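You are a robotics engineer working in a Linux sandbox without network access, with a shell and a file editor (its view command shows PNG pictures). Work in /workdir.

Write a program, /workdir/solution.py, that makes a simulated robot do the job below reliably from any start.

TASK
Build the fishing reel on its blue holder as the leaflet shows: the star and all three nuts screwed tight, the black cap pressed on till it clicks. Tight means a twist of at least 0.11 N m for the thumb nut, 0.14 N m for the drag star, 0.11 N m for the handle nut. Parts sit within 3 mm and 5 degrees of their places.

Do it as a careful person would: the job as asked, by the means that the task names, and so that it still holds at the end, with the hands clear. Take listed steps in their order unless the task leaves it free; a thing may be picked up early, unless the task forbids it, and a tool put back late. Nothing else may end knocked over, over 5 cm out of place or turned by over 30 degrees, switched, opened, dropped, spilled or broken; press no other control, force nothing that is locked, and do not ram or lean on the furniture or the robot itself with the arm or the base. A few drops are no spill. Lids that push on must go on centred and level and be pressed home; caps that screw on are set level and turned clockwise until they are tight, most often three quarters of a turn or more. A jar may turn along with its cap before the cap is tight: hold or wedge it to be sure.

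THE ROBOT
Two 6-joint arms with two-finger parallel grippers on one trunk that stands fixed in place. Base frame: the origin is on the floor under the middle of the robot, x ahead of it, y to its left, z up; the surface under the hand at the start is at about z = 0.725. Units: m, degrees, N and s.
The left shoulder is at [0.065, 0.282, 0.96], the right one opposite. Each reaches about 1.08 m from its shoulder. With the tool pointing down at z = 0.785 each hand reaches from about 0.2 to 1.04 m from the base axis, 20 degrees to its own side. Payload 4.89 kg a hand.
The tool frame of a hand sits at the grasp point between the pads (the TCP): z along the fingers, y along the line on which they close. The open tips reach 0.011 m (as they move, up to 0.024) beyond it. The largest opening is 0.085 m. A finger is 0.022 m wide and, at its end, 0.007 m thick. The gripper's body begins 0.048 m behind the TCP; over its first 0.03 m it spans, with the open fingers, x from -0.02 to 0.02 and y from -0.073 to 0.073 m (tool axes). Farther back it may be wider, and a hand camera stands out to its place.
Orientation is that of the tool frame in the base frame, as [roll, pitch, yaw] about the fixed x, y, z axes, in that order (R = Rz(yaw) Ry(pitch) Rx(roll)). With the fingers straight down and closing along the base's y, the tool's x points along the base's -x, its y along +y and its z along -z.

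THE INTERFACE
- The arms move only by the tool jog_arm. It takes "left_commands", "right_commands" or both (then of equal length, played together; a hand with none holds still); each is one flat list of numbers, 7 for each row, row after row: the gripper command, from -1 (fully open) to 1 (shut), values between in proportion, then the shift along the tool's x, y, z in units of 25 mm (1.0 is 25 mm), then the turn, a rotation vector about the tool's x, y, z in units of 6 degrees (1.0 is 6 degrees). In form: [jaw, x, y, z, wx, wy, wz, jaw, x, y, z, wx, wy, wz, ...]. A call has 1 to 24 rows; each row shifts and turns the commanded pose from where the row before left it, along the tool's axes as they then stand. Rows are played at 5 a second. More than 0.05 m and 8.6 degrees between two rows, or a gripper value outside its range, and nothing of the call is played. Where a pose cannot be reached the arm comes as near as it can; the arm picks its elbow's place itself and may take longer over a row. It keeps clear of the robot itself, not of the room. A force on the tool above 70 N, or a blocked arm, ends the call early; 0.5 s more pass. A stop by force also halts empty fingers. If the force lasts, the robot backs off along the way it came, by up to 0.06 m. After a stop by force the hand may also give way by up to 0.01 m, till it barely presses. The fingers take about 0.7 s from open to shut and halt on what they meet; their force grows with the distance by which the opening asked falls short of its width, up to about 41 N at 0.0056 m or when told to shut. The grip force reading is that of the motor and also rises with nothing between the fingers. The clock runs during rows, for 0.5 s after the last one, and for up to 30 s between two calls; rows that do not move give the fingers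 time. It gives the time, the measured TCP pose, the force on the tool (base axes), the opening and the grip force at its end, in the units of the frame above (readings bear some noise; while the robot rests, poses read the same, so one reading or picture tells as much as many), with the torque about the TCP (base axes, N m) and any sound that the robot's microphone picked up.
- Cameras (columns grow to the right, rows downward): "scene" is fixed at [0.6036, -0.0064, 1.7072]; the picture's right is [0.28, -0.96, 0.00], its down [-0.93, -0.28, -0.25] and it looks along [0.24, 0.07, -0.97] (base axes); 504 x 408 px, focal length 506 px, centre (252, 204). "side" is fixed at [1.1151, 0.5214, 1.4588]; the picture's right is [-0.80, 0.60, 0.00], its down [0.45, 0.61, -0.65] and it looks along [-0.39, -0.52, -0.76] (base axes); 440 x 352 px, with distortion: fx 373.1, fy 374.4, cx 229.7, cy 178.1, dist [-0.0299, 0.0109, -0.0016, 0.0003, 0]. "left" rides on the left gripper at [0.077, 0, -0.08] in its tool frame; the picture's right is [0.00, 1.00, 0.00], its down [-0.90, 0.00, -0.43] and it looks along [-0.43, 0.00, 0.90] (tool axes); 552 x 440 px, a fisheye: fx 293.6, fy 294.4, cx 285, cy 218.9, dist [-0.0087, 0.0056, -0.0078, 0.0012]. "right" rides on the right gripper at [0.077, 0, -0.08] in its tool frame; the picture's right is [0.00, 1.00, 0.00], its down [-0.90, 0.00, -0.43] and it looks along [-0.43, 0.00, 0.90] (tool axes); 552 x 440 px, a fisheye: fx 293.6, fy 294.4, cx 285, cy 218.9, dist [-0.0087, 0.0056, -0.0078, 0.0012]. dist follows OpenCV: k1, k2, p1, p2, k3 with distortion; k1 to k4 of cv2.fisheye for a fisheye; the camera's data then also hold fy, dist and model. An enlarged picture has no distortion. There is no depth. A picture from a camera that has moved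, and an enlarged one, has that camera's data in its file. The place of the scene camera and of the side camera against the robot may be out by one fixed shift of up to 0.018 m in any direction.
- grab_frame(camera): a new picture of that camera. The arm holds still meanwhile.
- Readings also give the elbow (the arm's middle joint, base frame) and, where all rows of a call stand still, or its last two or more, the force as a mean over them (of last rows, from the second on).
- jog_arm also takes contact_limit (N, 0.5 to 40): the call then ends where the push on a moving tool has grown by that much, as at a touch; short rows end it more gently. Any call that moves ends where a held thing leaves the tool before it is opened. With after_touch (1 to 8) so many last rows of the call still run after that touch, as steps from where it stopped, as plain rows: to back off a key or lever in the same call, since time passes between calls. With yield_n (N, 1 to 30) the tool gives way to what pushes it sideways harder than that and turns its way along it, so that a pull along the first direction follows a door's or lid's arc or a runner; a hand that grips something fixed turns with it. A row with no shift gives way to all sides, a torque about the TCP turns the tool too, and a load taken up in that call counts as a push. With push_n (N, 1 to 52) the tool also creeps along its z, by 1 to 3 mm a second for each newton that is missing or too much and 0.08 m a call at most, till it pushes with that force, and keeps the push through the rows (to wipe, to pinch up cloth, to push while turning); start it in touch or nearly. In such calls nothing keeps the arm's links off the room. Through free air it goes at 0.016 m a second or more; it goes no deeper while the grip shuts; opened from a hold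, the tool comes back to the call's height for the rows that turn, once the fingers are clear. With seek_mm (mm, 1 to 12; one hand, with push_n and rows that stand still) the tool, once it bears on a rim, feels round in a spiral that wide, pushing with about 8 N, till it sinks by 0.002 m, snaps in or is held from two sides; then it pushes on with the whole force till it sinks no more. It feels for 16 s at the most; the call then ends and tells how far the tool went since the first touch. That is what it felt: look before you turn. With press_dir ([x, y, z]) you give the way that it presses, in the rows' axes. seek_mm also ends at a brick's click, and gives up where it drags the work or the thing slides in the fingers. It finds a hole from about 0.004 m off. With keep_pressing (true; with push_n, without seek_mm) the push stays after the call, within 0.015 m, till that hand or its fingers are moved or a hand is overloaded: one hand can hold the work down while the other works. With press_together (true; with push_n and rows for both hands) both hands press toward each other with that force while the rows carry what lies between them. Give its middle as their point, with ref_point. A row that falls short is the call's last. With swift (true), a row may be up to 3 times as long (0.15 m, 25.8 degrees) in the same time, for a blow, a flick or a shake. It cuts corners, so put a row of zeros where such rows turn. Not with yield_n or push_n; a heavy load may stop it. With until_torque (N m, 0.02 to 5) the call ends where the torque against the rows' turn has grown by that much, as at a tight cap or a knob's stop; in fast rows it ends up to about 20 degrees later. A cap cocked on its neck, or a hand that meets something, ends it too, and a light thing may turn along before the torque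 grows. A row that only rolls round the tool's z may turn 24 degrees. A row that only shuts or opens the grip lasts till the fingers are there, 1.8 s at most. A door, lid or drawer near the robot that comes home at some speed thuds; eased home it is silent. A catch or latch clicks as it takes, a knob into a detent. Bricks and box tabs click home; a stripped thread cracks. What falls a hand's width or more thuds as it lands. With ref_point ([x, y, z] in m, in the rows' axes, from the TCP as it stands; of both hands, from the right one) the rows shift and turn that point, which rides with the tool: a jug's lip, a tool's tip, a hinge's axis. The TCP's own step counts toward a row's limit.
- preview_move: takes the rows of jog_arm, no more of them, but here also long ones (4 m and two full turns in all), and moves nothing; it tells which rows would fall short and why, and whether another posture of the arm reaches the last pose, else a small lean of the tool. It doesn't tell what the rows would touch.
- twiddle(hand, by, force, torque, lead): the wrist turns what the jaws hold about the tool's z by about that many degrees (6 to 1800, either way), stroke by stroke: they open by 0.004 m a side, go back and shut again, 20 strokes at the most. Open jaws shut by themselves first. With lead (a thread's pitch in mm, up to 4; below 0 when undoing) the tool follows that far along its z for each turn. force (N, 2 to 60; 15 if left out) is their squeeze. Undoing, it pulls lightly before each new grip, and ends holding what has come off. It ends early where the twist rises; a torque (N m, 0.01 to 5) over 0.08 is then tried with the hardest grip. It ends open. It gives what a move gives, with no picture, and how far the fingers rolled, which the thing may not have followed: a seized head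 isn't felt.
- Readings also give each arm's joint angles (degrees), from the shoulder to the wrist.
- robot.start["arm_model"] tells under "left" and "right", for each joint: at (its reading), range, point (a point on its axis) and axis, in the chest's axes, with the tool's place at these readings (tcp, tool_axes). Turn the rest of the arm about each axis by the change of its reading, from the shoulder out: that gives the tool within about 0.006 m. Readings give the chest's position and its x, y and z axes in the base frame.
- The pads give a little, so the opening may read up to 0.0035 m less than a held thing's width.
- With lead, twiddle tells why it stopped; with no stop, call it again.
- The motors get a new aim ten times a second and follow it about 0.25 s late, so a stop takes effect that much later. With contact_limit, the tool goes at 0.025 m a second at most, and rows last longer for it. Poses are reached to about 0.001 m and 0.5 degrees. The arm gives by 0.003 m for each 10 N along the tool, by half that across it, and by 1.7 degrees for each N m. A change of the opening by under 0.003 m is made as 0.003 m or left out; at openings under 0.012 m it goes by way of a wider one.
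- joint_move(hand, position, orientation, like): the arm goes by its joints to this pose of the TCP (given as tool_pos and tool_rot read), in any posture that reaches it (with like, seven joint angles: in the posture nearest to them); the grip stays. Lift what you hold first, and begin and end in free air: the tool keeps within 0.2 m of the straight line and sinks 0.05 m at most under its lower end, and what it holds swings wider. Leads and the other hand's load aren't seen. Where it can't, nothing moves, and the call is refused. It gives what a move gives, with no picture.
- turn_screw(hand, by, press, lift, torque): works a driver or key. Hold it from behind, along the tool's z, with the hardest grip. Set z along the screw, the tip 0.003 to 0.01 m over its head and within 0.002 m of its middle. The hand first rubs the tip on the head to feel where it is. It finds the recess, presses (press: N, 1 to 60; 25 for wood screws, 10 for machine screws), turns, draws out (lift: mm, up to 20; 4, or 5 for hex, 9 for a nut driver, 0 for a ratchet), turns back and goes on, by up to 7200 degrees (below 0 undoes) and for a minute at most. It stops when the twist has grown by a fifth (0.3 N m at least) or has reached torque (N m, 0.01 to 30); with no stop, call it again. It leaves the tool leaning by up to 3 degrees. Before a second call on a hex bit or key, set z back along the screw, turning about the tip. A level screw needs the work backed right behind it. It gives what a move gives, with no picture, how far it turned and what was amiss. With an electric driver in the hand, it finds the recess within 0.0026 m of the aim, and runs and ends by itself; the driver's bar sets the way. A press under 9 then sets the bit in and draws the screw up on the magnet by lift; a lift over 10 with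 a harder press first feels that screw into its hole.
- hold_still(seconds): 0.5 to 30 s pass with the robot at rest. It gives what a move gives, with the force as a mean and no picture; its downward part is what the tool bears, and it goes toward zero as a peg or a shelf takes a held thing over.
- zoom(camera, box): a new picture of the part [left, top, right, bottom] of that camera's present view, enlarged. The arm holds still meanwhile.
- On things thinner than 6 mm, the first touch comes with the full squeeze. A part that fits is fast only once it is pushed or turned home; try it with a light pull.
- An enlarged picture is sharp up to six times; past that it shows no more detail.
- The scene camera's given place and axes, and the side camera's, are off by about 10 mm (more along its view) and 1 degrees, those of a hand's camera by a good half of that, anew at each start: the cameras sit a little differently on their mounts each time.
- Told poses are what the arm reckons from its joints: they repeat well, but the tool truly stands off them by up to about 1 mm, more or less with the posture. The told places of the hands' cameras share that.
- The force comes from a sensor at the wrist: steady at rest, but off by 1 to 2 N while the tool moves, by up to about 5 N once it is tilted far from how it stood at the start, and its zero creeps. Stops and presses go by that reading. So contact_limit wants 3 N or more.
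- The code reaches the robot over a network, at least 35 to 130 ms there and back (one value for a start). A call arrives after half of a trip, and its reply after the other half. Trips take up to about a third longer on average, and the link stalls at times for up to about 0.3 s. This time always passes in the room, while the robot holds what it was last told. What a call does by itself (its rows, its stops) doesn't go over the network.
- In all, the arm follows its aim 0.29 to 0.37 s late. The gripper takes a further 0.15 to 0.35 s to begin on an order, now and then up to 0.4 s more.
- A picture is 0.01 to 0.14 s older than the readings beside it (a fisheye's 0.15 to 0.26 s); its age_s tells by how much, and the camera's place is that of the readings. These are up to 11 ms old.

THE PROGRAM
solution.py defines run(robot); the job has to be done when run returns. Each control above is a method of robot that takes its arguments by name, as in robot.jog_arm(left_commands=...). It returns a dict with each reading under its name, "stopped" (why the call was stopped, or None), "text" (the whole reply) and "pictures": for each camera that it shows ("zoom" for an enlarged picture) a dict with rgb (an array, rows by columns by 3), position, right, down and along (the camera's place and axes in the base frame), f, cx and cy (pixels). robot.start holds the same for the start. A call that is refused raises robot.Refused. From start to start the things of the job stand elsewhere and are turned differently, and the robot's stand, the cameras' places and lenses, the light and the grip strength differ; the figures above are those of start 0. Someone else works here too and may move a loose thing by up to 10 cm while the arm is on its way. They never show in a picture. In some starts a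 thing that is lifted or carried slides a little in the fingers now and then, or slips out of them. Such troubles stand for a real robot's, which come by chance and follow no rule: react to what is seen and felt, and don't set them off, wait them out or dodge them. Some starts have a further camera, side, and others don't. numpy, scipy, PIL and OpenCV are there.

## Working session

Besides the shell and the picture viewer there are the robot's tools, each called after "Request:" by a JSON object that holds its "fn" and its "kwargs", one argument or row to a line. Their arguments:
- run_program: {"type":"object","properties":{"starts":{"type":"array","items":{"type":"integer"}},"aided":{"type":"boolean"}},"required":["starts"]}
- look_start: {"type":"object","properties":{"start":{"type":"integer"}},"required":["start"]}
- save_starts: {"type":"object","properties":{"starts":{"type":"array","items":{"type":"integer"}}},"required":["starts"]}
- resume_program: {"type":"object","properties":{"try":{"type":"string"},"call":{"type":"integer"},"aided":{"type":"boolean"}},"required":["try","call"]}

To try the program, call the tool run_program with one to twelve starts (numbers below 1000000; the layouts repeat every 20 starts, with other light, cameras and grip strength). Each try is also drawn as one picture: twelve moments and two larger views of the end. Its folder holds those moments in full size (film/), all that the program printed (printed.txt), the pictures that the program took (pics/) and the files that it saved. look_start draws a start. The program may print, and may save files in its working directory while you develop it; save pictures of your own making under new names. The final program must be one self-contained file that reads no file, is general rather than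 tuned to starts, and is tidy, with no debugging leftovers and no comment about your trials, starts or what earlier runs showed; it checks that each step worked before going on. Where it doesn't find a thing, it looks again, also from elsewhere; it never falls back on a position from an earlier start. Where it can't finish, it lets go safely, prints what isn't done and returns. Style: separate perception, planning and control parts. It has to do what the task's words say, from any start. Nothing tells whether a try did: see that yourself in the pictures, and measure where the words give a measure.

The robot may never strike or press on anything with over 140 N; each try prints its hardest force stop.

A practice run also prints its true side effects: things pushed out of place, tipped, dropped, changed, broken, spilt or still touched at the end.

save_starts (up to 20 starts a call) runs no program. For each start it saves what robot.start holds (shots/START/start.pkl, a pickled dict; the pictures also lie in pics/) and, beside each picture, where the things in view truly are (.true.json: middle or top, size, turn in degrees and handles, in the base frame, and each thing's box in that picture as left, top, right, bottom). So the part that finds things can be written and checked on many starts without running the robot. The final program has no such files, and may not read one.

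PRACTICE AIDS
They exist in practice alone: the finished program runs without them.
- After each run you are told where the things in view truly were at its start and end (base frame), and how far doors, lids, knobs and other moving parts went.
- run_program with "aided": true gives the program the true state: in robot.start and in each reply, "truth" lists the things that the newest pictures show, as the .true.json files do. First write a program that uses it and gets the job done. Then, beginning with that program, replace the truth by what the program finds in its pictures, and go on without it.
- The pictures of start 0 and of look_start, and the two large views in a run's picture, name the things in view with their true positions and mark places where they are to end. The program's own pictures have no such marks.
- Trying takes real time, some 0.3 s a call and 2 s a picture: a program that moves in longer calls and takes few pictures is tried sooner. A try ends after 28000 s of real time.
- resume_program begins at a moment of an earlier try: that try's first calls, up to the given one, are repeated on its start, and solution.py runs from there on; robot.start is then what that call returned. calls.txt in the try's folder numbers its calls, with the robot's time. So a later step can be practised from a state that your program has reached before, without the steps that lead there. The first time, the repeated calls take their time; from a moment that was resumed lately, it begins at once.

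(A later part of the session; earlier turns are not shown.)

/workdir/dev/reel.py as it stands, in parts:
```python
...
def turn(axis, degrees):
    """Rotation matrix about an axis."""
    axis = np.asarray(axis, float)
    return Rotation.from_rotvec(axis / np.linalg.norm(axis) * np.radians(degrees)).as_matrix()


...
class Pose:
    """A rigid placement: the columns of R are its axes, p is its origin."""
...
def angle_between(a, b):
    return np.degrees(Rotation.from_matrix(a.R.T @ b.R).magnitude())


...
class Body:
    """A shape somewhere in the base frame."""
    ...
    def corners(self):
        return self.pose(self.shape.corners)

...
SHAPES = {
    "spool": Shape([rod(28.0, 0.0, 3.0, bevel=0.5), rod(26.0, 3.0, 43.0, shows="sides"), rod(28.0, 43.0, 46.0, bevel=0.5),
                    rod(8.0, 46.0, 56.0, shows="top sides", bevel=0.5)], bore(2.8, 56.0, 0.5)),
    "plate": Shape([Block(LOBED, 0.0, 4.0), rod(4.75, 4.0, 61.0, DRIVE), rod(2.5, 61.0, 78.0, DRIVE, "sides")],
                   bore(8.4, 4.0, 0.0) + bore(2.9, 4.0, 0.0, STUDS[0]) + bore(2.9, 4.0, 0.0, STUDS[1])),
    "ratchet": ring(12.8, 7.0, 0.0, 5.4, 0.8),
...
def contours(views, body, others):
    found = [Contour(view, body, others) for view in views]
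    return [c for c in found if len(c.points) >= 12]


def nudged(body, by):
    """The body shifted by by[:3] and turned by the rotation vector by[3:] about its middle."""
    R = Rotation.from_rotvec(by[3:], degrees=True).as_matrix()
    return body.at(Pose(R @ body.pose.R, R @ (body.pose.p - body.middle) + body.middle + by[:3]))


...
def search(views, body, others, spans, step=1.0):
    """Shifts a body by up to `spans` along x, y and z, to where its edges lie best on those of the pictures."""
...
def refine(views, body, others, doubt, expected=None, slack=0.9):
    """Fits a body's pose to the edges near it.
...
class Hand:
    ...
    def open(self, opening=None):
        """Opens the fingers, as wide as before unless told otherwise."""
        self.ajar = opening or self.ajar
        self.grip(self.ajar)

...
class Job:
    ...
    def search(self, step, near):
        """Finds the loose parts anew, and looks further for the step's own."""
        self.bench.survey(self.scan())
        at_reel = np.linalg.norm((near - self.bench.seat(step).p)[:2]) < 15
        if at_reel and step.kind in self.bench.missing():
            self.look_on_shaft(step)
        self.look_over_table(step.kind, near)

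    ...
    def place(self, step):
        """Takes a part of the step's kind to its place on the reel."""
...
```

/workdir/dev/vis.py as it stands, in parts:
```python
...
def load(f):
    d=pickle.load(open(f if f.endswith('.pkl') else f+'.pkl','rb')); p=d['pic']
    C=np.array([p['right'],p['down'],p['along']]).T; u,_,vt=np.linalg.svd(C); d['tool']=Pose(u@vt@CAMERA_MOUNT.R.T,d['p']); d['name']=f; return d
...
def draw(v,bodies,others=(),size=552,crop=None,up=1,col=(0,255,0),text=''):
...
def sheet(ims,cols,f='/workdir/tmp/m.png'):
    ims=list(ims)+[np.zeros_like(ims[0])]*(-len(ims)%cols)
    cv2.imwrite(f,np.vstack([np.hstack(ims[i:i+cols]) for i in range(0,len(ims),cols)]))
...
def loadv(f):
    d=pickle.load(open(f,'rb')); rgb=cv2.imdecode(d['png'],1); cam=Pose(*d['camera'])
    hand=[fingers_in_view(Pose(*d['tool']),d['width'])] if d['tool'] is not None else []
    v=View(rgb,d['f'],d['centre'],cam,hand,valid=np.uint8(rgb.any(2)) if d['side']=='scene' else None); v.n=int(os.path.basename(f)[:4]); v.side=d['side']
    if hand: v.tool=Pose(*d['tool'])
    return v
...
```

```bash
cd /workdir; cat dev/harness.py dev/exp7.py dev/exp8.py dev/vis.py; cat solution.py; ls dev; ls runs
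```

```text
# logging proxy and hooks for practice runs
import sys,time,pickle,os,traceback; sys.path.insert(0,'/workdir/dev')
import reel, numpy as np, cv2
from reel import *
import vis
np.set_printoptions(suppress=True,precision=2,linewidth=200)
LOG=open('log.txt','w'); T0=time.time(); STATE=dict(t=0,n=0)
def log(*a): print(*a,file=LOG,flush=True)
class Proxy:
    def __init__(s,robot): s.r=robot; s.start=robot.start; s.Refused=robot.Refused; s.truth=None
    def __getattr__(s,name):
        def call(**k):
            if time.time()-T0>STATE.get('limit',9000): raise RuntimeError('time limit')
            t=time.time(); r=getattr(s.r,name)(**k); STATE['n']+=1; STATE['t']=r.get('time',STATE['t'])
            if r.get('truth'): STATE['truth']=s.truth=r['truth']
            if name=='zoom' and k['camera']!='scene' and not r.get('truth'): STATE['truth']=None
            if name in('zoom','grab_frame'): log(f"{STATE['n']:4d} {name} {k.get('camera')}"); return r
            side=k.get('hand') or ('left' if 'left_commands' in k else 'right'); rows=k.get(side+'_commands',[])
            opt={a:(np.round(b,3).tolist() if not isinstance(b,str) else b) for a,b in k.items() if not a.endswith('commands') and a not in('ref_point','press_dir')}
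            extra=[l[:150] for l in r['text'].split('\n') if l and not l.startswith(('left','right','time','chest'))]
            g=lambda n:np.array(r[f'{side}_{n}'])
            log(f"{STATE['n']:4d} t{r['time']:.0f} +{time.time()-t:.0f}s {side[0]} {name[:3]}{len(rows)//7} p{(g('tool_pos')*1e3).round(1).tolist()} r{g('tool_rot').tolist()} F{g('wrist_force').tolist()} T{g('wrist_torque').tolist()} w{g('width')*1e3:.1f} g{g('finger_force'):.0f}".replace(', ',' '),opt or '',*extra)
            return r
        return call
_look=reel.Hand.look
def look(s,*a,**k):
    v=_look(s,*a,**k); v.n=STATE['n']; v.side=s.side; v.tool=v.camera@s.mount.inverse(); v.width=s.opening; save(v); return v
reel.Hand.look=look
def save(v):
    os.makedirs('v',exist_ok=True)
    pickle.dump(dict(png=cv2.imencode('.png',v.rgb)[1],f=v.f,centre=v.centre,camera=(v.camera.R,v.camera.p),tool=(v.tool.R,v.tool.p) if hasattr(v,'tool') else None,width=getattr(v,'width',None),side=getattr(v,'side','scene'),truth=STATE.get('truth')),open(f'v/{v.n:04d}.pk','wb'))
KIND={id(s):k for k,s in SHAPES.items()}; KIND[id(HOLDER)]='holder'
def against(kind,b):
    T=[(T,t) for k,T,t in vis.truth(STATE.get('truth')) if k==kind]
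    if not T: return ''
    T,t=min(T,key=lambda a:np.linalg.norm(a[0].p-b.pose.p)); return f" ERR {b.pose.p-T.p} {wrap(b.pose.yaw-T.yaw,PERIODS.get(kind,360)):.1f}"
_track=reel.track
def track(views,body,others,*a,**k):
    t=time.process_time(); s,b=_track(views,body,others,*a,**k); kind=KIND.get(id(body.shape),'?')
    log(f'     track {kind} views{[v.n for v in views]} s={s:.2f} at {b.pose.p} yaw {b.pose.yaw:.1f} tilt {b.pose.tilt:.1f} moved {b.pose.p-body.pose.p} {angle_between(b.pose,body.pose):.1f} cpu {time.process_time()-t:.1f}'+against(kind,b))
    os.makedirs('o',exist_ok=True)
    for v in views[-2:]: cv2.imwrite(f'o/{v.n:04d}_{kind.replace(" ","_")}.jpg',vis.draw(v,[b],others,text=''))
    with open('fits.pk','ab') as f: pickle.dump((kind,[v.n for v in views],s,b.pose.R,b.pose.p,[(KIND.get(id(o.shape)),o.pose.R,o.pose.p) for o in others]),f)
    return s,b
reel.track=track
def say(*a,**k):
    print(f"[{STATE['n']} t{STATE['t']:.0f} {time.time()-T0:.0f}s]",*a,flush=True); log('##',*a)
reel.print=say
def guarded(f,robot):
    try: f(Proxy(robot))
    except Exception: traceback.print_exc(file=sys.stdout); traceback.print_exc(file=LOG)
    LOG.flush(); print(' '*2500)

def wrapm(cls,name,fmt,loud=False):
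    f=getattr(cls,name)
    def g(*a,**k):
        r=f(*a,**k); (say if loud else log)('##' if not loud else '',name,fmt(r,*a,**k)); return r
    setattr(cls,name,g)
_scan=Overhead.scan
def scan(s,*a):
    v=_scan(s,*a); v.n=STATE['n']; save(v); return v
Overhead.scan=scan
def dump(J,tag):
    B=J.bench; P=lambda p:(p.kind,p.body.pose.R,p.body.pose.p)
    pickle.dump(dict(board=(B.board.pose.R,B.board.pose.p),holder=P(B.holder),loose=[P(p) for p in B.loose],fitted=[P(p) for p in B.fitted],pegs=[b.pose.p for b in B.pegs],ground=cv2.imencode('.png',np.uint16(B.ground.heights*10))[1],
        mounts={k:(h.mount.R,h.mount.p) for k,h in J.hands.items()},cam=(J.overhead.camera.R,J.overhead.camera.p),lens={k:dict(h.lens,rgb=h.lens['rgb'][...,:0]) for k,h in J.hands.items()}),open(f'state_{tag}.pk','wb'))
def restore(robot,f):
    d=pickle.load(open(f,'rb')); st=pickle.load(open('/workdir/shots/6/start.pkl','rb')); robot.start=dict(robot.start,pictures=dict(st['pictures'],**d['lens']))
    robot.start.update({k:v for k,v in robot.hold_still(seconds=0.5).items() if k!='pictures'})
    J=Job(robot); B=J.bench=Bench(Pose(*d['board'])); mk=lambda k,R,p:Part(k,Body(SHAPES.get(k,HOLDER),Pose(R,p)))
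    B.holder=J.sought=mk(*d['holder']); B.loose=[mk(*a) for a in d['loose']]; B.fitted=[mk(*a) for a in d['fitted']]; B.pegs=[Body(PEG,placed(*p)) for p in d['pegs']]; B.ground=Relief(np.float32(cv2.imdecode(d['ground'],-1))/10)
    for k,h in J.hands.items(): h.mount=Pose(*d['mounts'][k]); h.asked=h.ajar=h.opening
    J.overhead.camera=Pose(*d['cam']); return J
_do=Job.do
def do(J,number,step):
    log('## DO',number,step.kind,'call',STATE['n'],f'real {time.time()-T0:.0f}'); dump(J,f"{STATE['n']:04d}_{number}"); return _do(J,number,step)
Job.do=do
wrapm(Job,'take',lambda r,J,h,p,c:f"{p.kind} {h.side} lean {180-c.grasp.tilt:.0f} cost {c.cost:.1f} drop {c.drop:.1f} grasp err {J.load.grasp.p-c.grasp.p} {angle_between(J.load.grasp,c.grasp):.1f}")
wrapm(Job,'descend',lambda r,J,st,g:f"{st.kind} {r} at {J.load.part.body.pose.p-g.p} hand {(J.load.hand.pose.p-(g@J.load.grasp).p)}")
wrapm(Hand,'feel_round',lambda r,h,*a:f"{r}",True)
wrapm(Hand,'stroke',lambda r,h,c,sp,tw,sn:f"{r} span {sp:.0f} snug {sn}");wrapm(Hand,"twist",lambda r,h:f"{r:.3f}")
wrapm(Bench,'survey',lambda r,B,v:f"{[(p.kind,*np.round(p.body.pose.p).tolist(),round(p.body.pose.tilt)) for p in B.loose]} missing {B.missing()}")
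_cg=Job.check_grasp
def cg(J,*a):
    g=J.load.grasp; _cg(J,*a); d=g.inverse()@J.load.grasp; n=J.load.grasp.inverse().p-g.inverse().p
    if np.linalg.norm(n)>1.5 or angle_between(g,J.load.grasp)>2.5: say('SLID',J.load.part.kind,n,Rotation.from_matrix(d.R).as_rotvec(degrees=True))
Job.check_grasp=cg

import fcntl,ctypes,gc
def locked(f):
    def g(*a,**k):
        with open('/tmp/survey.lock','w') as L:
            fcntl.flock(L,fcntl.LOCK_EX); r=f(*a,**k); gc.collect(); ctypes.CDLL('libc.so.6').malloc_trim(0); return r
    return g
Bench.survey=locked(Bench.survey)
from harness import *
import resource
def main(robot):
    STATE['limit']=5000; J=Job(robot); J.build(); dump(J,'end'); say('END fitted',len(J.bench.fitted),'rss',resource.getrusage(0).ru_maxrss//1024)
def run(robot): guarded(main,robot)
# drop test: pictures of fallen parts
from harness import *
import random
def main(robot):
    STATE['limit']=2400; J=Job(robot); J.prepare(); B=J.bench; rnd=random.Random(int(os.getcwd().split('start')[-1])); steps=list(LEAFLET); rnd.shuffle(steps); done=[]; kinds=[]
    for step in steps:
        if step.kind in kinds and 'washer' in step.kind: continue
        kinds.append(step.kind)
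        part=next((p for p in B.loose if p.kind==step.kind and p not in done),None)
        if not part: continue
        done.append(part)
        try:
            carry=plan_fitting(B,part,step)
            if not carry: continue
            hand=J.call(carry.side,carry.site.width+PLAY); J.locate(hand,part,part.body.pose@carry.grasp); carry=plan_fitting(B,part,step,[hand.side])
            if not carry: continue
            J.take(hand,part,carry); J.lift(); relief,skin=B.relief(part),J.load.skin()
            poses=route(hand.side,hand.aim,cleared(hand.side,carry.goal@J.load.grasp,skin,relief,12.),skin,relief,True)
            poses=poses[:max(3,int(len(poses)*rnd.uniform(0.55,0.95)))]; poses=[p.raised(min(20,8*i)) for i,p in enumerate(poses)]
            hand.play(poses[:-3]); hand.held=None; hand.asked=carry.site.width+8; hand.play(poses[-3:]); J.load.follow(); at=part.body.middle; J.load=None
        except Trouble as e:
            say('trouble',e); J.load=None
            for h in J.hands.values(): J.let_go(h)
            continue
        hand.move(hand.aim.raised(15)); v=J.scan(); 
        tr=[(T,t) for k,T,t in vis.truth(robot.grab_frame(camera='scene').get('truth')) if k==part.kind]
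        oth=[p.body.middle for p in B.loose if p.kind==part.kind and p is not part]
        tr=[t for T,t in tr if all(np.linalg.norm(np.array(t['centre'])*1e3-o)>8 for o in oth)]
        if part.kind=='handle nut':
            S=Survey(v,B.board); tint=S.tint({'blue':1})*~silhouette(v,[B.holder.body],4)*silhouette(v,[B.board],50); px=S.spots(tint,8,1); tr=[dict(centre=v.on_level(px[0],745)[0]/1e3,tilt=-1,yaw=0)] if len(px) else []
        if not tr: say('GONE',part.kind,at); B.loose.remove(part); continue
        t=tr[0]; c=np.array(t['centre'])*1e3; r=SHAPES[part.kind].radius
        say('DROP',part.kind,'from',np.round(at-B.board.pose.p),'to',np.round(c-B.board.pose.p),'tilt',t['tilt'])
        known=[(KIND.get(id(b.shape)),b.pose.R,b.pose.p) for b in B.bodies(part)]
        part.body=Body(Shape([rod(0.8*r,-0.8*r,0.8*r)]),placed(*c)); ns=[]
        if c[2]>700:
            try:
                side,tool=plan_overlook(c,B.relief()); h=J.call(side,60.0); ns=[w.n for w in J.look_twice(h,Pose(tool_axes(0,0),c).raised(r+12) if stretch(side,Pose(tool_axes(0,0),c).raised(60))[0]>4 else Pose(tool_axes(0,20),c).raised(r+12),part,12.0)]
            except Exception as e: say('nolook',e)
        else: B.loose.remove(part)
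        with open('drops.pk','ab') as f: pickle.dump(dict(kind=part.kind,truth=t,scan=v.n,views=ns,known=known,board=B.board.pose.p),f)
        dump(J,'first') if len(done)==1 else None
def run(robot): guarded(main,robot)
import sys,pickle,glob,os,time; sys.path.insert(0,'/workdir/dev')
from reel import *
np.set_printoptions(suppress=True,precision=2,linewidth=200)
NAME={'braid spool':'spool','drive plate':'plate','pinion':'pinion','ratchet wheel':'ratchet','main gear':'gear','carbon washer':'carbon washer','steel washer':'steel washer','spacer sleeve':'sleeve','side cover':'cover','crank handle':'crank','thumb nut':'thumb nut','spool cap':'cap','drag star':'star'}
def load(f):
    d=pickle.load(open(f if f.endswith('.pkl') else f+'.pkl','rb')); p=d['pic']
    C=np.array([p['right'],p['down'],p['along']]).T; u,_,vt=np.linalg.svd(C); d['tool']=Pose(u@vt@CAMERA_MOUNT.R.T,d['p']); d['name']=f; return d
def view(d,M=CAMERA_MOUNT):
    p=d['pic']; return View(p['rgb'],p['f'],(p['cx'],p['cy']),d['tool']@M,[fingers_in_view(d['tool'],d['width'])])
def truth(tr):
    tr=tr['things'] if isinstance(tr,dict) else tr or []; out=[]
    for t in tr:
        k=NAME[t['name']]; T=placed(t['centre'][0]*1e3,t['centre'][1]*1e3,t['foot_top_z'][0]*1e3,t['yaw']+90)
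        if k in('plate','cover'): T=T@placed(0,3.5,0)
        out.append((k,T,t))
    return out
def draw(v,bodies,others=(),size=552,crop=None,up=1,col=(0,255,0),text=''):
    im=np.ascontiguousarray(v.rgb[...,::-1]); o=np.zeros(2)
    if crop is not None:
        c=v.project(crop[0]); h=crop[1]*v.scale(crop[0])/2; s=size/(2*h); o=c-h
    else: s=size/max(im.shape[:2])
    im=cv2.warpAffine(im,np.array([[s,0,-o[0]*s],[0,s,-o[1]*s]]),(size,size),flags=cv2.INTER_CUBIC)
    for b in bodies:
        c=Contour(v,b,[x for x in list(others)+list(bodies) if x is not b])
        for u in (c.pixels-o)*s: cv2.circle(im,(int(u[0]*16),int(u[1]*16)),14,col,-1,cv2.LINE_AA,4)
    im=np.ascontiguousarray(im[::-1,::-1]); cv2.putText(im,text,(3,14),0,0.5,(0,255,255),1); return im
def sheet(ims,cols,f='/workdir/tmp/m.png'):
    ims=list(ims)+[np.zeros_like(ims[0])]*(-len(ims)%cols)
    cv2.imwrite(f,np.vstack([np.hstack(ims[i:i+cols]) for i in range(0,len(ims),cols)]))
def delta(q): return CAMERA_MOUNT@Pose(Rotation.from_rotvec(q[3:6]/1e3).as_matrix(),q[:3])
def washer_mount(run,side,verbose=False):
    f=f'{run}/mount_{side}.pk'
    if os.path.exists(f) and not verbose: return delta(pickle.load(open(f,'rb')))
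    ds=[load(f'{run}/c_{side}_{i}') for i in range(5)]
    W=min((T for k,T,_ in truth(ds[0]['truth']) if k=='carbon washer'),key=lambda T:T.p[1]).p; W=np.array([*np.round(W[:2]/2)*2,745.0])
    q=np.zeros(6)
    for it in range(2):
        obs=[]
        for d in ds:
            v=view(d,delta(q)); b=Body(SHAPES['carbon washer'],placed(*W))
            if it==0: s,b=search([v],b,[],np.c_[grid(14,14,step=0.5),np.zeros(57*57)]); s,b=refine([v],b,[],[5,5,5,.01,.01,.01],slack=1.5)
            s,b=refine([v],b,[],[5,5,5,.01,.01,.01]); obs.append((d,v.camera.inverse()(b.pose.p),s))
        def res(x):
            r=[x[:3]/8,x[3:6]/15,(x[6:]-W)/[2,2,0.5]]
            for d,c,s in obs:
                e=(d['tool']@delta(x)).inverse()(x[6:])-c; n=unit(c); r+=[(e-n*(e@n))/0.2,[e@n/0.8]]
            return np.concatenate(r)
        o=least_squares(res,np.r_[q,W]); q=o.x[:6]
    if verbose: print(run[-8:],side,q,'W',o.x[6:]-W,'rms',np.sqrt(np.mean(o.fun[9:]**2)).round(2),np.array([s for _,_,s in obs]))
    pickle.dump(q,open(f,'wb')); return delta(q)
def loadv(f):
    d=pickle.load(open(f,'rb')); rgb=cv2.imdecode(d['png'],1); cam=Pose(*d['camera'])
    hand=[fingers_in_view(Pose(*d['tool']),d['width'])] if d['tool'] is not None else []
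    v=View(rgb,d['f'],d['centre'],cam,hand,valid=np.uint8(rgb.any(2)) if d['side']=='scene' else None); v.n=int(os.path.basename(f)[:4]); v.side=d['side']
    if hand: v.tool=Pose(*d['tool'])
    return v
def scan016(s):
    run=f'/workdir/runs/016_start{s}'; v=loadv(sorted(glob.glob(run+'/v/*.pk'))[0]); tr=[(k,Pose(R,p),t) for k,R,p,t in pickle.load(open(run+'/truth.pk','rb'))]
    H=pickle.load(open(run+'/mount_left.pk','rb'))[3]; return v,tr,placed(*(np.round((H[:2]-(790,0))/50)*50+(790,0)),737)
S016=(20,21,23,25,27,28,31,34,36,126)
import sys; sys.path.insert(0,'/workdir/dev')
from exp8 import run
__pycache__
build.sh
cal1.py
ctl0.py
dims.py
e1.py
ed.py
exp1.py
exp2.py
exp3.py
exp4.py
exp5.py
exp6.py
exp7.py
exp8.py
explib.py
fit2.py
fitshape.py
harness.py
mont.py
reel.py
st1.py
t_fake.py
t_plan.py
t_survey.py
tri0.py
v1.py
vis.py
002_start0
003_start0
004_start0
005_start0
006_start0
007_start0
008_start0
008_start1
009_start18
009_start9
010_start9
011_start12
011_start13
011_start18
011_start19
011_start4
011_start6
011_start9
012_start12
012_start13
012_start18
012_start19
012_start4
012_start6
012_start9
013_start12
013_start18
013_start19
013_start4
013_start6
013_start9
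015_start6
016_start126
016_start20
016_start21
016_start23
016_start25
016_start27
016_start28
016_start31
016_start34
016_start36
017_start126
017_start20
018_start0
018_start10
018_start14
018_start18
018_start3
018_start4
018_start6
018_start7
018_start8
018_start9
019_start21
019_start22
019_start24
019_start25
019_start26
019_start28
019_start31
019_start33
019_start37
```

```bash
cd /workdir; python3 - <<'E'
import pickle,glob,numpy as np,collections
R=collections.defaultdict(list)
for d in sorted(glob.glob('runs/019_*')):
    f=open(d+'/drops.pk','rb')
    while True:
        try: x=pickle.load(f)
        except EOFError: break
        t=x['truth']; c=np.array(t['centre'])*1e3-x['board']
        R[x['kind']].append(f"{d[-2:]}:({c[0]:.0f},{c[1]:.0f},{c[2]:.0f}) t{t['tilt']}")
for k,v in R.items(): print(k,' | '.join(v))
print(x['truth'])
E
grep -h -v DROP runs/019_*/printed.txt | grep -v '^ *$' | cut -c1-150 | head -30
```

```text
steel washer 21:(3,-21,25) t0 | 22:(-57,31,13) t7 | 24:(-85,60,1) t0 | 26:(-75,30,5) t163 | 28:(-49,36,11) t0 | 31:(-50,24,11) t0 | 33:(-59,67,9) t34 | 37:(-50,26,11) t9
handle nut 21:(-44,68,8) t-1 | 25:(74,-35,8) t-1 | 26:(-93,-86,8) t-1 | 31:(84,-41,8) t-1 | 33:(-48,77,8) t-1 | 37:(-147,-37,8) t-1
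sleeve 21:(73,-0,10) t0 | 24:(-64,46,8) t90 | 26:(-200,-138,-4) t90 | 28:(-63,-63,10) t0 | 31:(17,-84,10) t0
spool 21:(6,99,28) t154 | 22:(50,189,28) t90 | 24:(84,123,28) t90 | 28:(41,111,28) t0 | 33:(10,171,28) t90 | 37:(-59,185,29) t153
plate 21:(-44,6,32) t109 | 22:(-88,49,11) t129 | 25:(-2,85,56) t40 | 26:(-30,58,37) t103 | 28:(-31,27,35) t97 | 31:(12,74,62) t38 | 33:(-149,26,8) t119 | 37:(22,81,52) t5
star 21:(-9,-80,9) t11 | 22:(-20,-136,5) t0 | 24:(-17,-103,15) t16 | 26:(-16,-82,8) t11 | 28:(-16,-81,21) t65 | 31:(-15,-142,12) t22 | 37:(-7,-91,13) t24
ratchet 21:(-19,75,7) t162 | 22:(-8,35,27) t0 | 24:(-8,14,37) t0 | 25:(-9,20,27) t0 | 28:(-890,-1656,-724) t90 | 31:(-9,89,3) t0 | 33:(-17,80,3) t180
thumb nut 21:(5,-25,32) t0 | 21:(-175,1,-5) t90 | 22:(-75,36,6) t0 | 22:(22,-16,30) t0 | 24:(-148,-59,7) t90 | 24:(-3,113,7) t90 | 25:(-42,61,6) t0 | 25:(142,-44,-5) t90 | 28:(-70,-9,7) t90 | 31:(-122,-22,6) t180 | 31:(-78,-7,6) t180 | 33:(-77,42,6) t0 | 33:(-696,-1189,-730) t90 | 37:(-96,8,6) t0
pinion 21:(129,-33,-6) t90 | 22:(-117,123,6) t90 | 24:(-49,-90,7) t180 | 25:(145,135,-6) t90 | 31:(15,16,30) t90 | 33:(83,-41,6) t90 | 37:(52,64,7) t0
carbon washer 21:(-57,95,1) t0 | 22:(-47,72,1) t0 | 24:(-47,75,1) t0 | 25:(-116,40,1) t180 | 26:(-71,132,8) t29 | 28:(-52,85,1) t0 | 31:(-42,85,1) t0 | 33:(-27,21,31) t25 | 37:(-18,53,10) t171
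gear 21:(-73,74,6) t177 | 22:(-35,90,5) t0 | 24:(-5,21,29) t0 | 25:(-32,83,5) t0 | 26:(14,102,5) t0 | 28:(15,14,29) t0 | 31:(-7,20,29) t0 | 33:(-6,36,29) t0 | 37:(-14,94,5) t0
cover 21:(34,-52,45) t47 | 24:(59,-74,26) t8 | 25:(27,-79,34) t21 | 26:(20,-59,55) t21 | 28:(78,-166,20) t0 | 31:(25,-85,26) t8 | 33:(-14,-175,21) t175 | 37:(64,-175,20) t180
cap 21:(-65,-47,7) t180 | 22:(-52,-151,7) t180 | 24:(-34,-107,7) t180 | 25:(103,-150,7) t0 | 26:(-12,-145,7) t180 | 28:(46,-126,7) t0 | 31:(-31,-124,7) t0
crank 24:(-15,-128,14) t0 | 25:(-13,-87,14) t89 | 26:(15,-143,9) t90 | 28:(-8,-117,14) t0 | 31:(-45,-107,13) t90 | 33:(67,-143,9) t90 | 37:(-1,-128,18) t53
{'name': 'drive plate', 'centre': [0.861, -0.019, 0.789], 'size': [0.087, 0.08, 0.079], 'yaw': -90.0, 'tilt': 5, 'foot_top_z': [0.746, 0.833]}
[198 t194 277s] GONE handle nut [790.81 -23.31 878.7 ]
[413 t393 539s] trouble nothing is between the fingers
[583 t552 757s] trouble nothing is between the fingers
[213 t234 318s] GONE handle nut [793.07  86.67 880.9 ]
[395 t429 596s] trouble the part has shifted in the fingers
[135 t186 266s] trouble a move was refused: row 2 steps farther than a row can; nothing moved
[105 t153 196s] trouble nothing is between the fingers
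[416 t458 624s] trouble the sleeve is not where it was
[236 t269 351s] trouble the sleeve is not where it was
[289 t333 425s] trouble the cap is not where it was
```

```bash
cd /workdir; for d in runs/018_* runs/019_*; do grep -H -n -i -E "left the tool|leaves|slipp|nothing is between|shifted in|SLID" $d/log.txt | cut -c1-330 | sed 's/runs\///'; done | head -50
```

```text
018_start0/log.txt:1121:## SLID handle nut [ 8.83  0.2  -9.33] [ 0.34 -4.12  0.12]
018_start0/log.txt:1141:## SLID handle nut [-1.07 -1.21  0.62] [-5.02  3.38  0.33]
018_start10/log.txt:84:## SLID thumb nut [-8.44  1.56 -2.19] [-0.78 -0.51 -0.02]
018_start10/log.txt:358:## SLID carbon washer [-1.82 -0.03  2.42] [-0.04  0.06  0.02]
018_start10/log.txt:1152:## SLID handle nut [-3.71 -0.14  2.94] [-1.06  3.51 -0.12]
018_start10/log.txt:1160:## SLID handle nut [ 9.84  0.06 -8.77] [ 0.97 -4.36 -0.18]
018_start10/log.txt:1183:## SLID handle nut [ 2.04 -1.25  3.95] [-5.05 -5.41 -0.01]
018_start10/log.txt:1191:## SLID handle nut [ 2.48 -1.06 -1.49] [-3.25 -4.04 -0.22]
018_start10/log.txt:1199: 979 t1502 +14s r jog2 p[799.1 -21.7 941.2] r[173.5 4.8 -161.0] F[-0.6 0.9 -0.7] T[-0.13 -0.1 -0.02] w0.0 g21  stopped in row 2 (right hand): the held thing left the tool; the commanded pose is now the measured one
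018_start10/log.txt:1201:## Step 17, handle nut: nothing is between the fingers
018_start14/log.txt:291:## SLID gear [-0.21  0.03  0.53] [ 0.42 -7.29 -0.32]
018_start14/log.txt:424:## SLID carbon washer [ 0.82 -0.01 -2.59] [ 0.04 -0.03 -0.02]
018_start14/log.txt:437:## SLID carbon washer [ 1.68 -0.02 11.  ] [ 0.33 -1.98 -0.15]
018_start14/log.txt:577:## SLID cover [ 1.67 -0.38 -1.04] [-0.13 -2.91  0.77]
018_start14/log.txt:754:## SLID thumb nut [ 1.3   0.02 -1.99] [-0.02 -0.01  0.01]
018_start18/log.txt:129:## Step 2, plate: nothing is between the fingers
018_start18/log.txt:638: 522 t708 +4s l jog10 p[708.1 -51.1 880.3] r[-180.0 -0.1 153.3] F[0.3 -0.4 0.3] T[0.04 0.03 -0.02] w0.0 g35  stopped in row 6 (left hand): the held thing left the tool; the commanded pose is now the measured one
018_start18/log.txt:640:## Step 12, thumb nut: nothing is between the fingers
018_start3/log.txt:79:  73 t118 +5s r jog9 p[788.0 -85.5 913.4] r[179.9 0.0 -177.4] F[0.3 0.7 0.4] T[-0.11 0.05 0.01] w0.0 g0  heard: thud stopped in row 8 (right hand): the held thing left the tool; the commanded pose is now the measured one
018_start3/log.txt:81:## Step 1, spool: nothing is between the fingers
018_start4/log.txt:559:## SLID cover [ 2.81  0.03 -0.83] [ 0.03 -4.67  0.04]
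018_start4/log.txt:568:## SLID cover [-1.83 -0.27  0.42] [-0.47  3.   -0.31]
018_start4/log.txt:874:## SLID cap [-1.64  0.    1.61] [ 0.02  0.06 -0.  ]
018_start4/log.txt:1180:## SLID handle nut [-1.4   0.06  0.03] [2.86 3.81 0.29]
018_start4/log.txt:1188:## SLID handle nut [ 11.85  -0.55 -10.55] [-3.27 -4.67 -0.01]
018_start6/log.txt:449:## SLID steel washer [-0.01 -0.03 -3.48] [-0.04  0.05  0.01]
018_start6/log.txt:507:## SLID sleeve [-1.24  0.12  1.61] [-0.02  0.01 -0.  ]
018_start6/log.txt:1098:## SLID handle nut [-2.77 -0.03  2.3 ] [1.17 3.46 0.29]
018_start6/log.txt:1106:## SLID handle nut [ 9.17  0.77 -9.23] [ 1.06 -3.46 -0.02]
018_start6/log.txt:1114:## SLID handle nut [-2.11 -0.45  1.68] [-1.31  2.25 -0.06]
018_start6/log.txt:1212:## SLID handle nut [ 5.18  0.28 -5.24] [ 0.07 -0.09 -0.  ]
018_start6/log.txt:1308:## SLID handle nut [ 5.44  0.3  -5.87] [ 0.   -0.08 -0.  ]
018_start6/log.txt:1414:## SLID handle nut [ 5.77  0.26 -6.28] [-0.   -0.07 -0.  ]
018_start6/log.txt:1427:## SLID handle nut [ 0.52 -0.65  0.43] [-2.79 -2.83  0.3 ]
018_start7/log.txt:358:## SLID carbon washer [ 0.21 -0.   -0.3 ] [-0.21 -2.6   0.02]
018_start7/log.txt:450:## SLID carbon washer [ 3.73  0.27 -1.51] [-1.04 10.35 -0.2 ]
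018_start8/log.txt:585:## SLID cover [ 4.37  0.12 -0.4 ] [ 0.13 -7.19  0.33]
018_start8/log.txt:594:## SLID cover [-3.15 -0.17  0.05] [-0.35  4.98 -1.36]
018_start8/log.txt:1145:## SLID handle nut [-1.42 -0.37  0.49] [-1.44  3.89  0.25]
018_start9/log.txt:1037: 850 t1231 +5s r jog17 p[780.8 -131.8 820.8] r[-179.8 -0.1 -146.4] F[-0.2 -0.1 -0.3] T[0.01 -0.03 -0.01] w0.0 g29  stopped in row 9 (right hand): the held thing left the tool; the commanded pose is now the measured one
018_start9/log.txt:1039:## Step 16, crank: nothing is between the fingers
019_start22/log.txt:445: 413 t393 +0s r jog3 p[849.9 -147.6 811.1] r[-179.8 -0.3 -170.3] F[0.1 0.0 -0.6] T[0.0 0.02 -0.03] w0.0 g24  stopped in row 1 (right hand): the held thing left the tool; the commanded pose is now the measured one
019_start22/log.txt:446:## trouble nothing is between the fingers
019_start22/log.txt:630: 582 t551 +3s r jog13 p[832.3 -212.2 827.3] r[-179.8 0.3 -174.9] F[0.3 0.0 -0.7] T[-0.01 0.03 0.01] w0.0 g24  stopped in row 7 (right hand): the held thing left the tool; the commanded pose is now the measured one
019_start22/log.txt:632:## trouble nothing is between the fingers
019_start24/log.txt:430:## trouble the part has shifted in the fingers
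019_start26/log.txt:112: 104 t152 +3s l jog6 p[764.9 -49.8 901.1] r[-179.8 -0.1 145.7] F[-0.1 0.1 0.0] T[0.0 -0.04 0.0] w0.0 g20  stopped in row 6 (left hand): the held thing left the tool; the commanded pose is now the measured one
019_start26/log.txt:114:## trouble nothing is between the fingers
```

```bash
cd /workdir; cat > dev/drops.py <<'E'
from vis import *
def drops():
    out=[]
    for d in sorted(glob.glob('/workdir/runs/019_*')):
        f=open(d+'/drops.pk','rb')
        while True:
            try: x=pickle.load(f)
            except EOFError: break
            x['run']=d; x['s']=d[-2:]; x['c']=np.array(x['truth']['centre'])*1e3; out.append(x)
    return out
def V(x,n): return loadv(f"{x['run']}/v/{n:04d}.pk")
if __name__=='__main__':
    ims=[]
    for x in drops():
        if x['kind'] in sys.argv[1].split(',') and x['views']:
            ims.append(draw(V(x,x['views'][-1]),[],size=250,crop=(x['c'],SHAPES[x['kind']].radius*2.4+15),text=f"{x['s']} {x['kind']} t{x['truth']['tilt']}"))
    sheet(ims,6)
E
cd dev; python3 drops.py plate,cover,spool,crank
```

```text
(no output)
```

View /workdir/tmp/m.png

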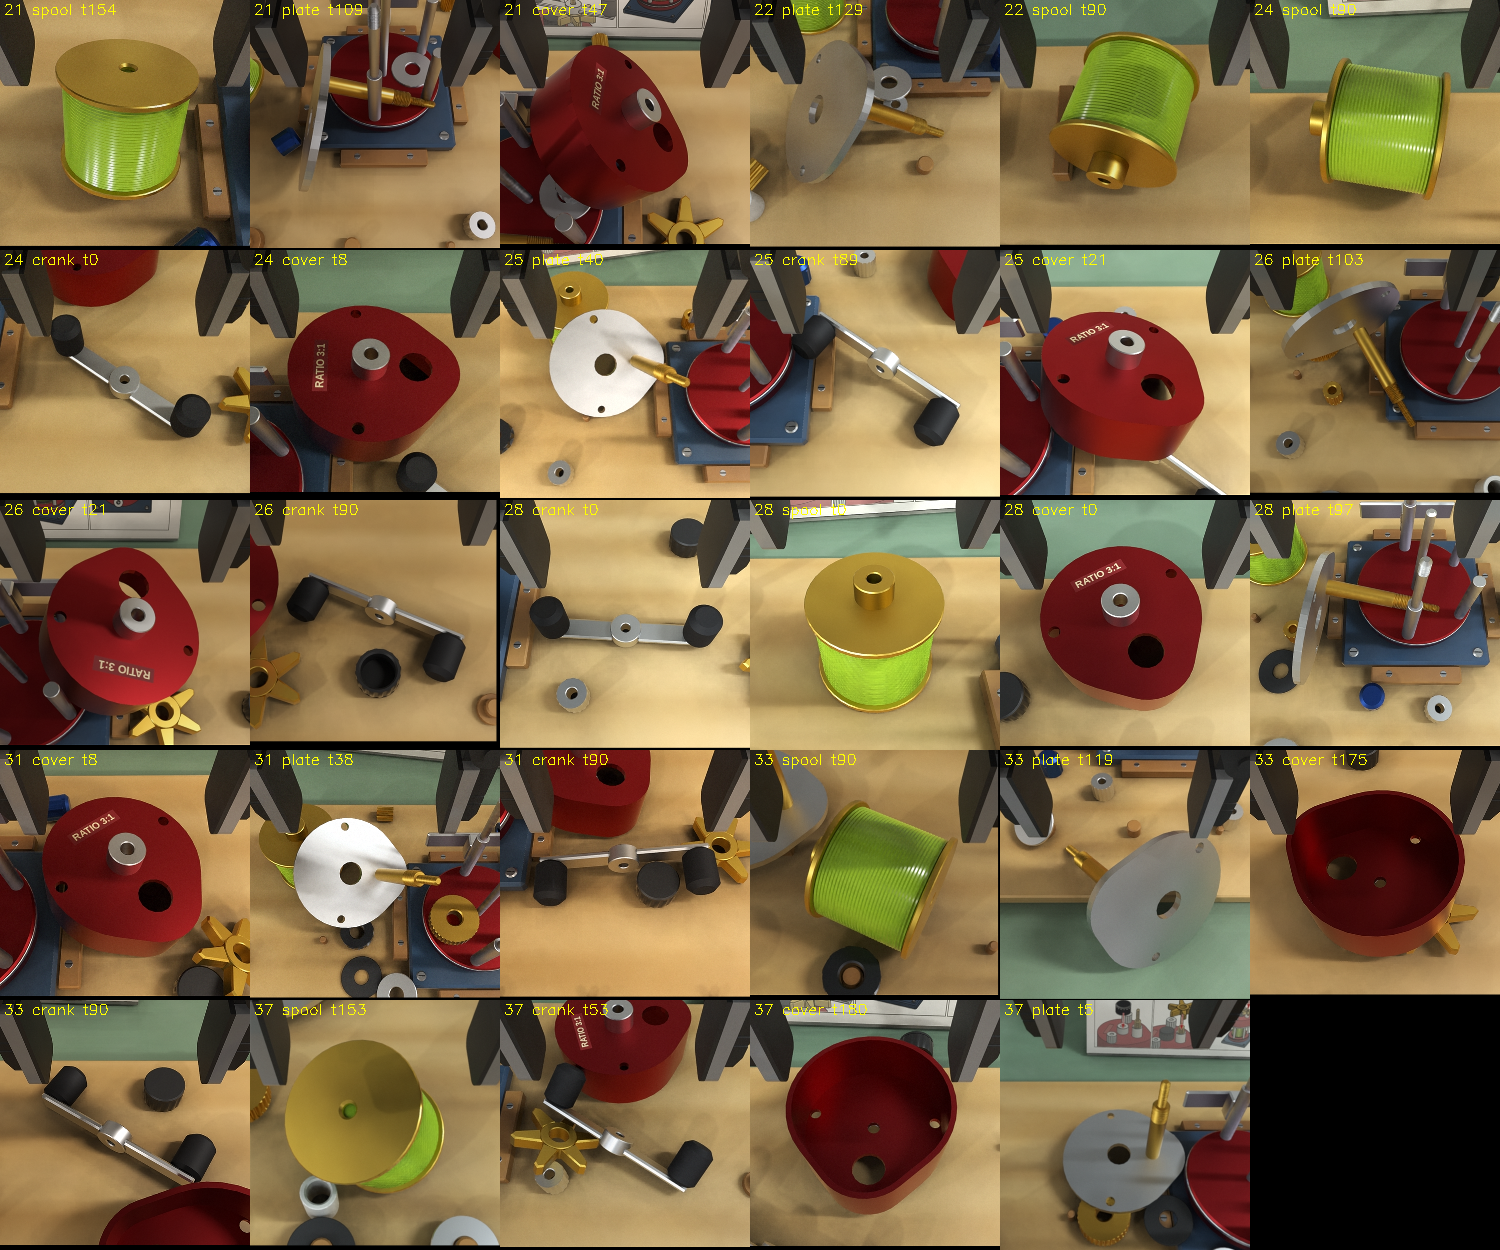

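```bash
cd /workdir/dev; python3 - <<'E'
from drops import *
ims=[]
D=drops()
for k in ('star','cap','ratchet','gear','pinion','thumb nut','handle nut','sleeve'):
    n=0
    for x in D:
        if x['kind']==k and x['views'] and (x['truth']['tilt']!=0) and n<5:
            n+=1; ims.append(draw(V(x,x['views'][-1]),[],size=190,crop=(x['c'],SHAPES[x['kind']].radius*2.4+10),text=f"{x['s']} {x['kind']} t{x['truth']['tilt']}"))
sheet(ims,8)
E
```

```text
(no output)
```

View /workdir/tmp/m.png

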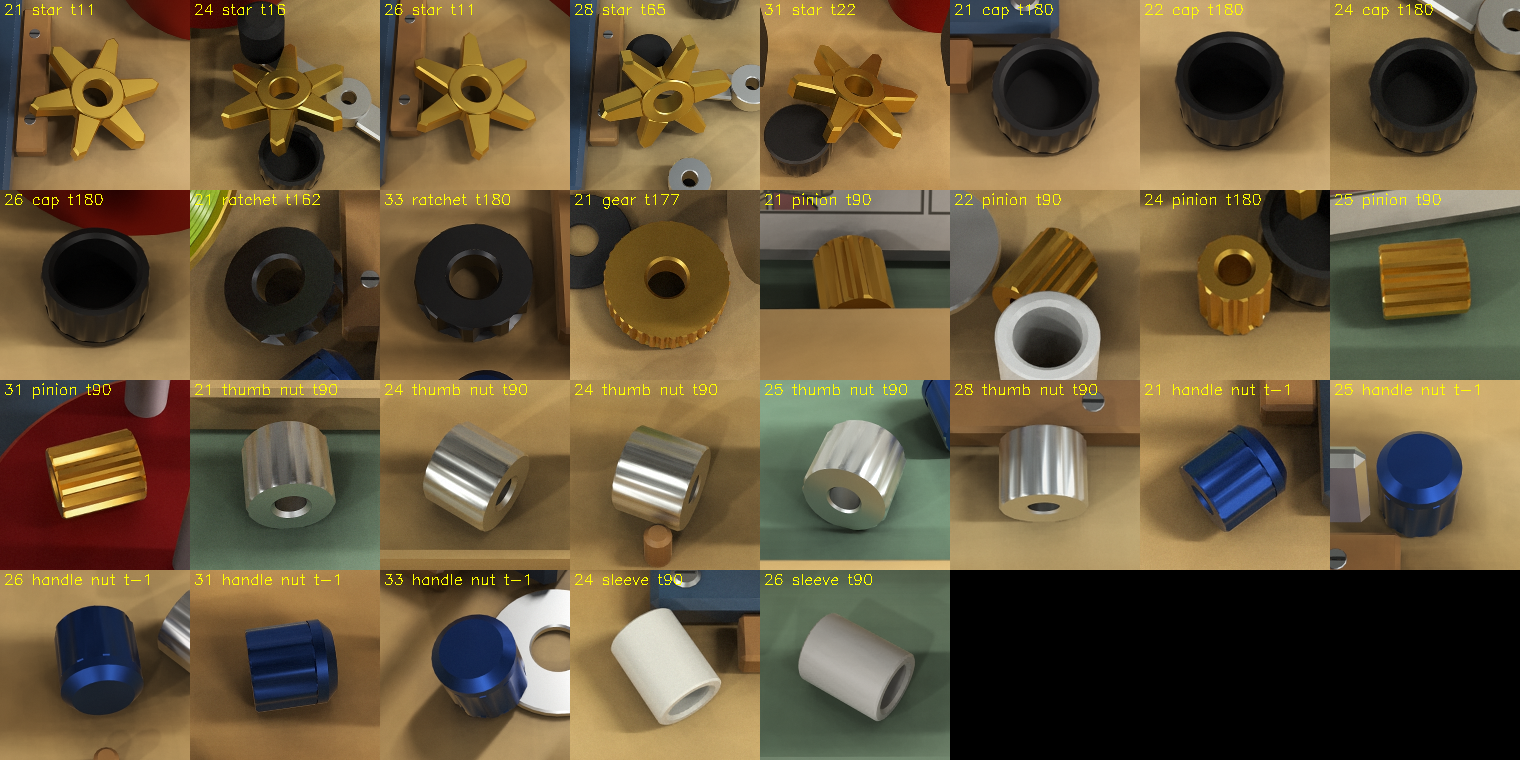

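```bash
cd /workdir; cp -r src src_bak_ctx6
cd dev; cat > t_any.py <<'E'
from drops import *
import multiprocessing as mp
cv2.setNumThreads(1)
def ways_up(kind):
    period=PERIODS.get(kind); out=[]
    for tilt in range(0,181,18):
        n=max(1,round(20*np.sin(np.radians(tilt))))
        for h,tw in product(np.arange(n)*360/n, np.arange(0,period or 1,max(15,(period or 0)/12))):
            out.append(turn(UP,h)@turn((0,1,0),tilt)@turn(UP,tw))
    return out
def worth(views,body,others,support):
    return (support-0.35)*sum(len(c.points) for c in contours(views,body,others))
def fit_anyhow(views,kind,near,others):
    shape=SHAPES[kind]; r=shape.radius
    beam=[Body(shape,Pose(R,near-R@shape.middle)) for R in ways_up(kind)]
    spans=(0.6*r+6,)*3; step=spans[0]/5
    for keep,angle in ((16,9.),(10,4.5),(6,0)):
        fits=sorted((search(views,b,others,spans,step) for b in beam),key=lambda f:-f[0])
        best=[]
        for s,b in fits:
            if len(best)<keep and all(np.linalg.norm(b.pose.R[:,2]-o.pose.R[:,2])>0.1 or (kind in PERIODS and angle_between(b.pose,o.pose)>8) for o in best): best.append(b)
        beam=[nudged(b,np.r_[0,0,0,b.pose.R@d*angle]) for b in best for d in [np.zeros(3),*np.eye(3)[:2+(kind in PERIODS)],*-np.eye(3)[:2+(kind in PERIODS)]]]
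        step=max(step/2,0.6); spans=(2.1*step,)*3
    fits=[]
    for b in best:
        for slack in (r/15+0.7,0.9): s,b=refine(views[:2],b,others,(4,4,4,8,8,8),slack=slack)
        fits.append((worth(views[:2],b,others,s),s,b))
    return max(fits,key=lambda f:f[0])[1:]
def one(i):
    x=D[i]; views=[V(x,n) for n in x['views']+[x['scan']]]; kind=x['kind']; r=SHAPES[kind].radius
    others=[Body(SHAPES.get(k,HOLDER),Pose(R,p)) for k,R,p in x['known'] if k and np.linalg.norm(p-x['c'])<130]
    near=x['c']+np.random.RandomState(i).uniform(-1,1,3)*(0.35*r+3)
    t=time.process_time(); s,b=fit_anyhow(views,kind,near,others)
    c=(b.corners.min(0)+b.corners.max(0))/2; tt=x['truth']['tilt']; e=abs(b.pose.tilt-tt)
    if kind not in('spool','plate','cover','cap','crank','handle nut'): e=min(e,abs(180-b.pose.tilt-tt))
    bad=np.linalg.norm(b.middle-x['c'])>3.5 or (e>5 and tt>=0)
    line=f"{i} {x['s']} {kind} s={s:.2f} tilt {b.pose.tilt:.0f}/{tt} d={b.middle-x['c']} cpu {time.process_time()-t:.0f}"
    return bad,line,draw(views[1],[b],others,size=200,crop=(x['c'],r*2.4+12),text=f"{i} {s:.2f} {b.pose.tilt:.0f}/{tt}"),s
D=[x for x in drops() if len(x['views'])==2]
if __name__=='__main__':
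    I=[i for i,x in enumerate(D) if len(sys.argv)<2 or x['kind'] in sys.argv[1].split(',') or str(i) in sys.argv[1].split(',')]
    with mp.Pool(2) as P: R=P.map(one,I,1)
    for bad,l,_,_ in R:
        if bad: print(l)
    print(len(R),'bad',sum(r[0] for r in R),'good supports',np.percentile([r[3] for r in R if not r[0]],[0,10,50]))
    sheet([r[2] for r in R if r[0]] or [R[0][2]],7)
E
time python3 t_any.py "pinion,thumb nut,handle nut,sleeve,cap,gear,ratchet,steel washer,carbon washer,spool"
```

```text
0 21 steel washer s=0.93 tilt 119/0 d=[-16.01  -8.8  -15.66] cpu 5
7 21 thumb nut s=0.54 tilt 59/0 d=[-19.28  -2.47  -8.84] cpu 4
8 21 pinion s=0.56 tilt 47/90 d=[14.81  9.31  5.05] cpu 3
12 21 thumb nut s=0.41 tilt 85/90 d=[-2.74 -1.15 12.15] cpu 4
13 21 cap s=0.56 tilt 21/180 d=[ 0.66  0.48 -7.09] cpu 5
14 22 cap s=0.71 tilt 3/180 d=[ 1.12  0.92 -0.15] cpu 4
19 22 pinion s=0.52 tilt 152/90 d=[-15.82   3.26   5.8 ] cpu 4
31 24 thumb nut s=0.47 tilt 132/90 d=[-5.58  3.02 -2.39] cpu 4
33 24 cap s=0.65 tilt 4/180 d=[ 0.07  0.35 -1.07] cpu 4
37 24 thumb nut s=0.45 tilt 99/90 d=[ 2.05  0.53 -4.39] cpu 4
48 25 thumb nut s=0.47 tilt 72/90 d=[ 1.85  2.02 -3.85] cpu 4
50 26 cap s=0.64 tilt 4/180 d=[-0.31 -0.31 -0.31] cpu 4
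67 28 thumb nut s=0.52 tilt 94/90 d=[ 3.06  1.89 -5.19] cpu 4
84 33 spool s=0.46 tilt 92/90 d=[ 1.18  0.66 -4.87] cpu 5
103 37 carbon washer s=0.92 tilt 132/171 d=[  8.35 -24.69  -0.08] cpu 4
76 bad 15 good supports [0.43 0.7  0.77]
real	2m40.567s
user	5m10.354s
sys	0m3.283s
```

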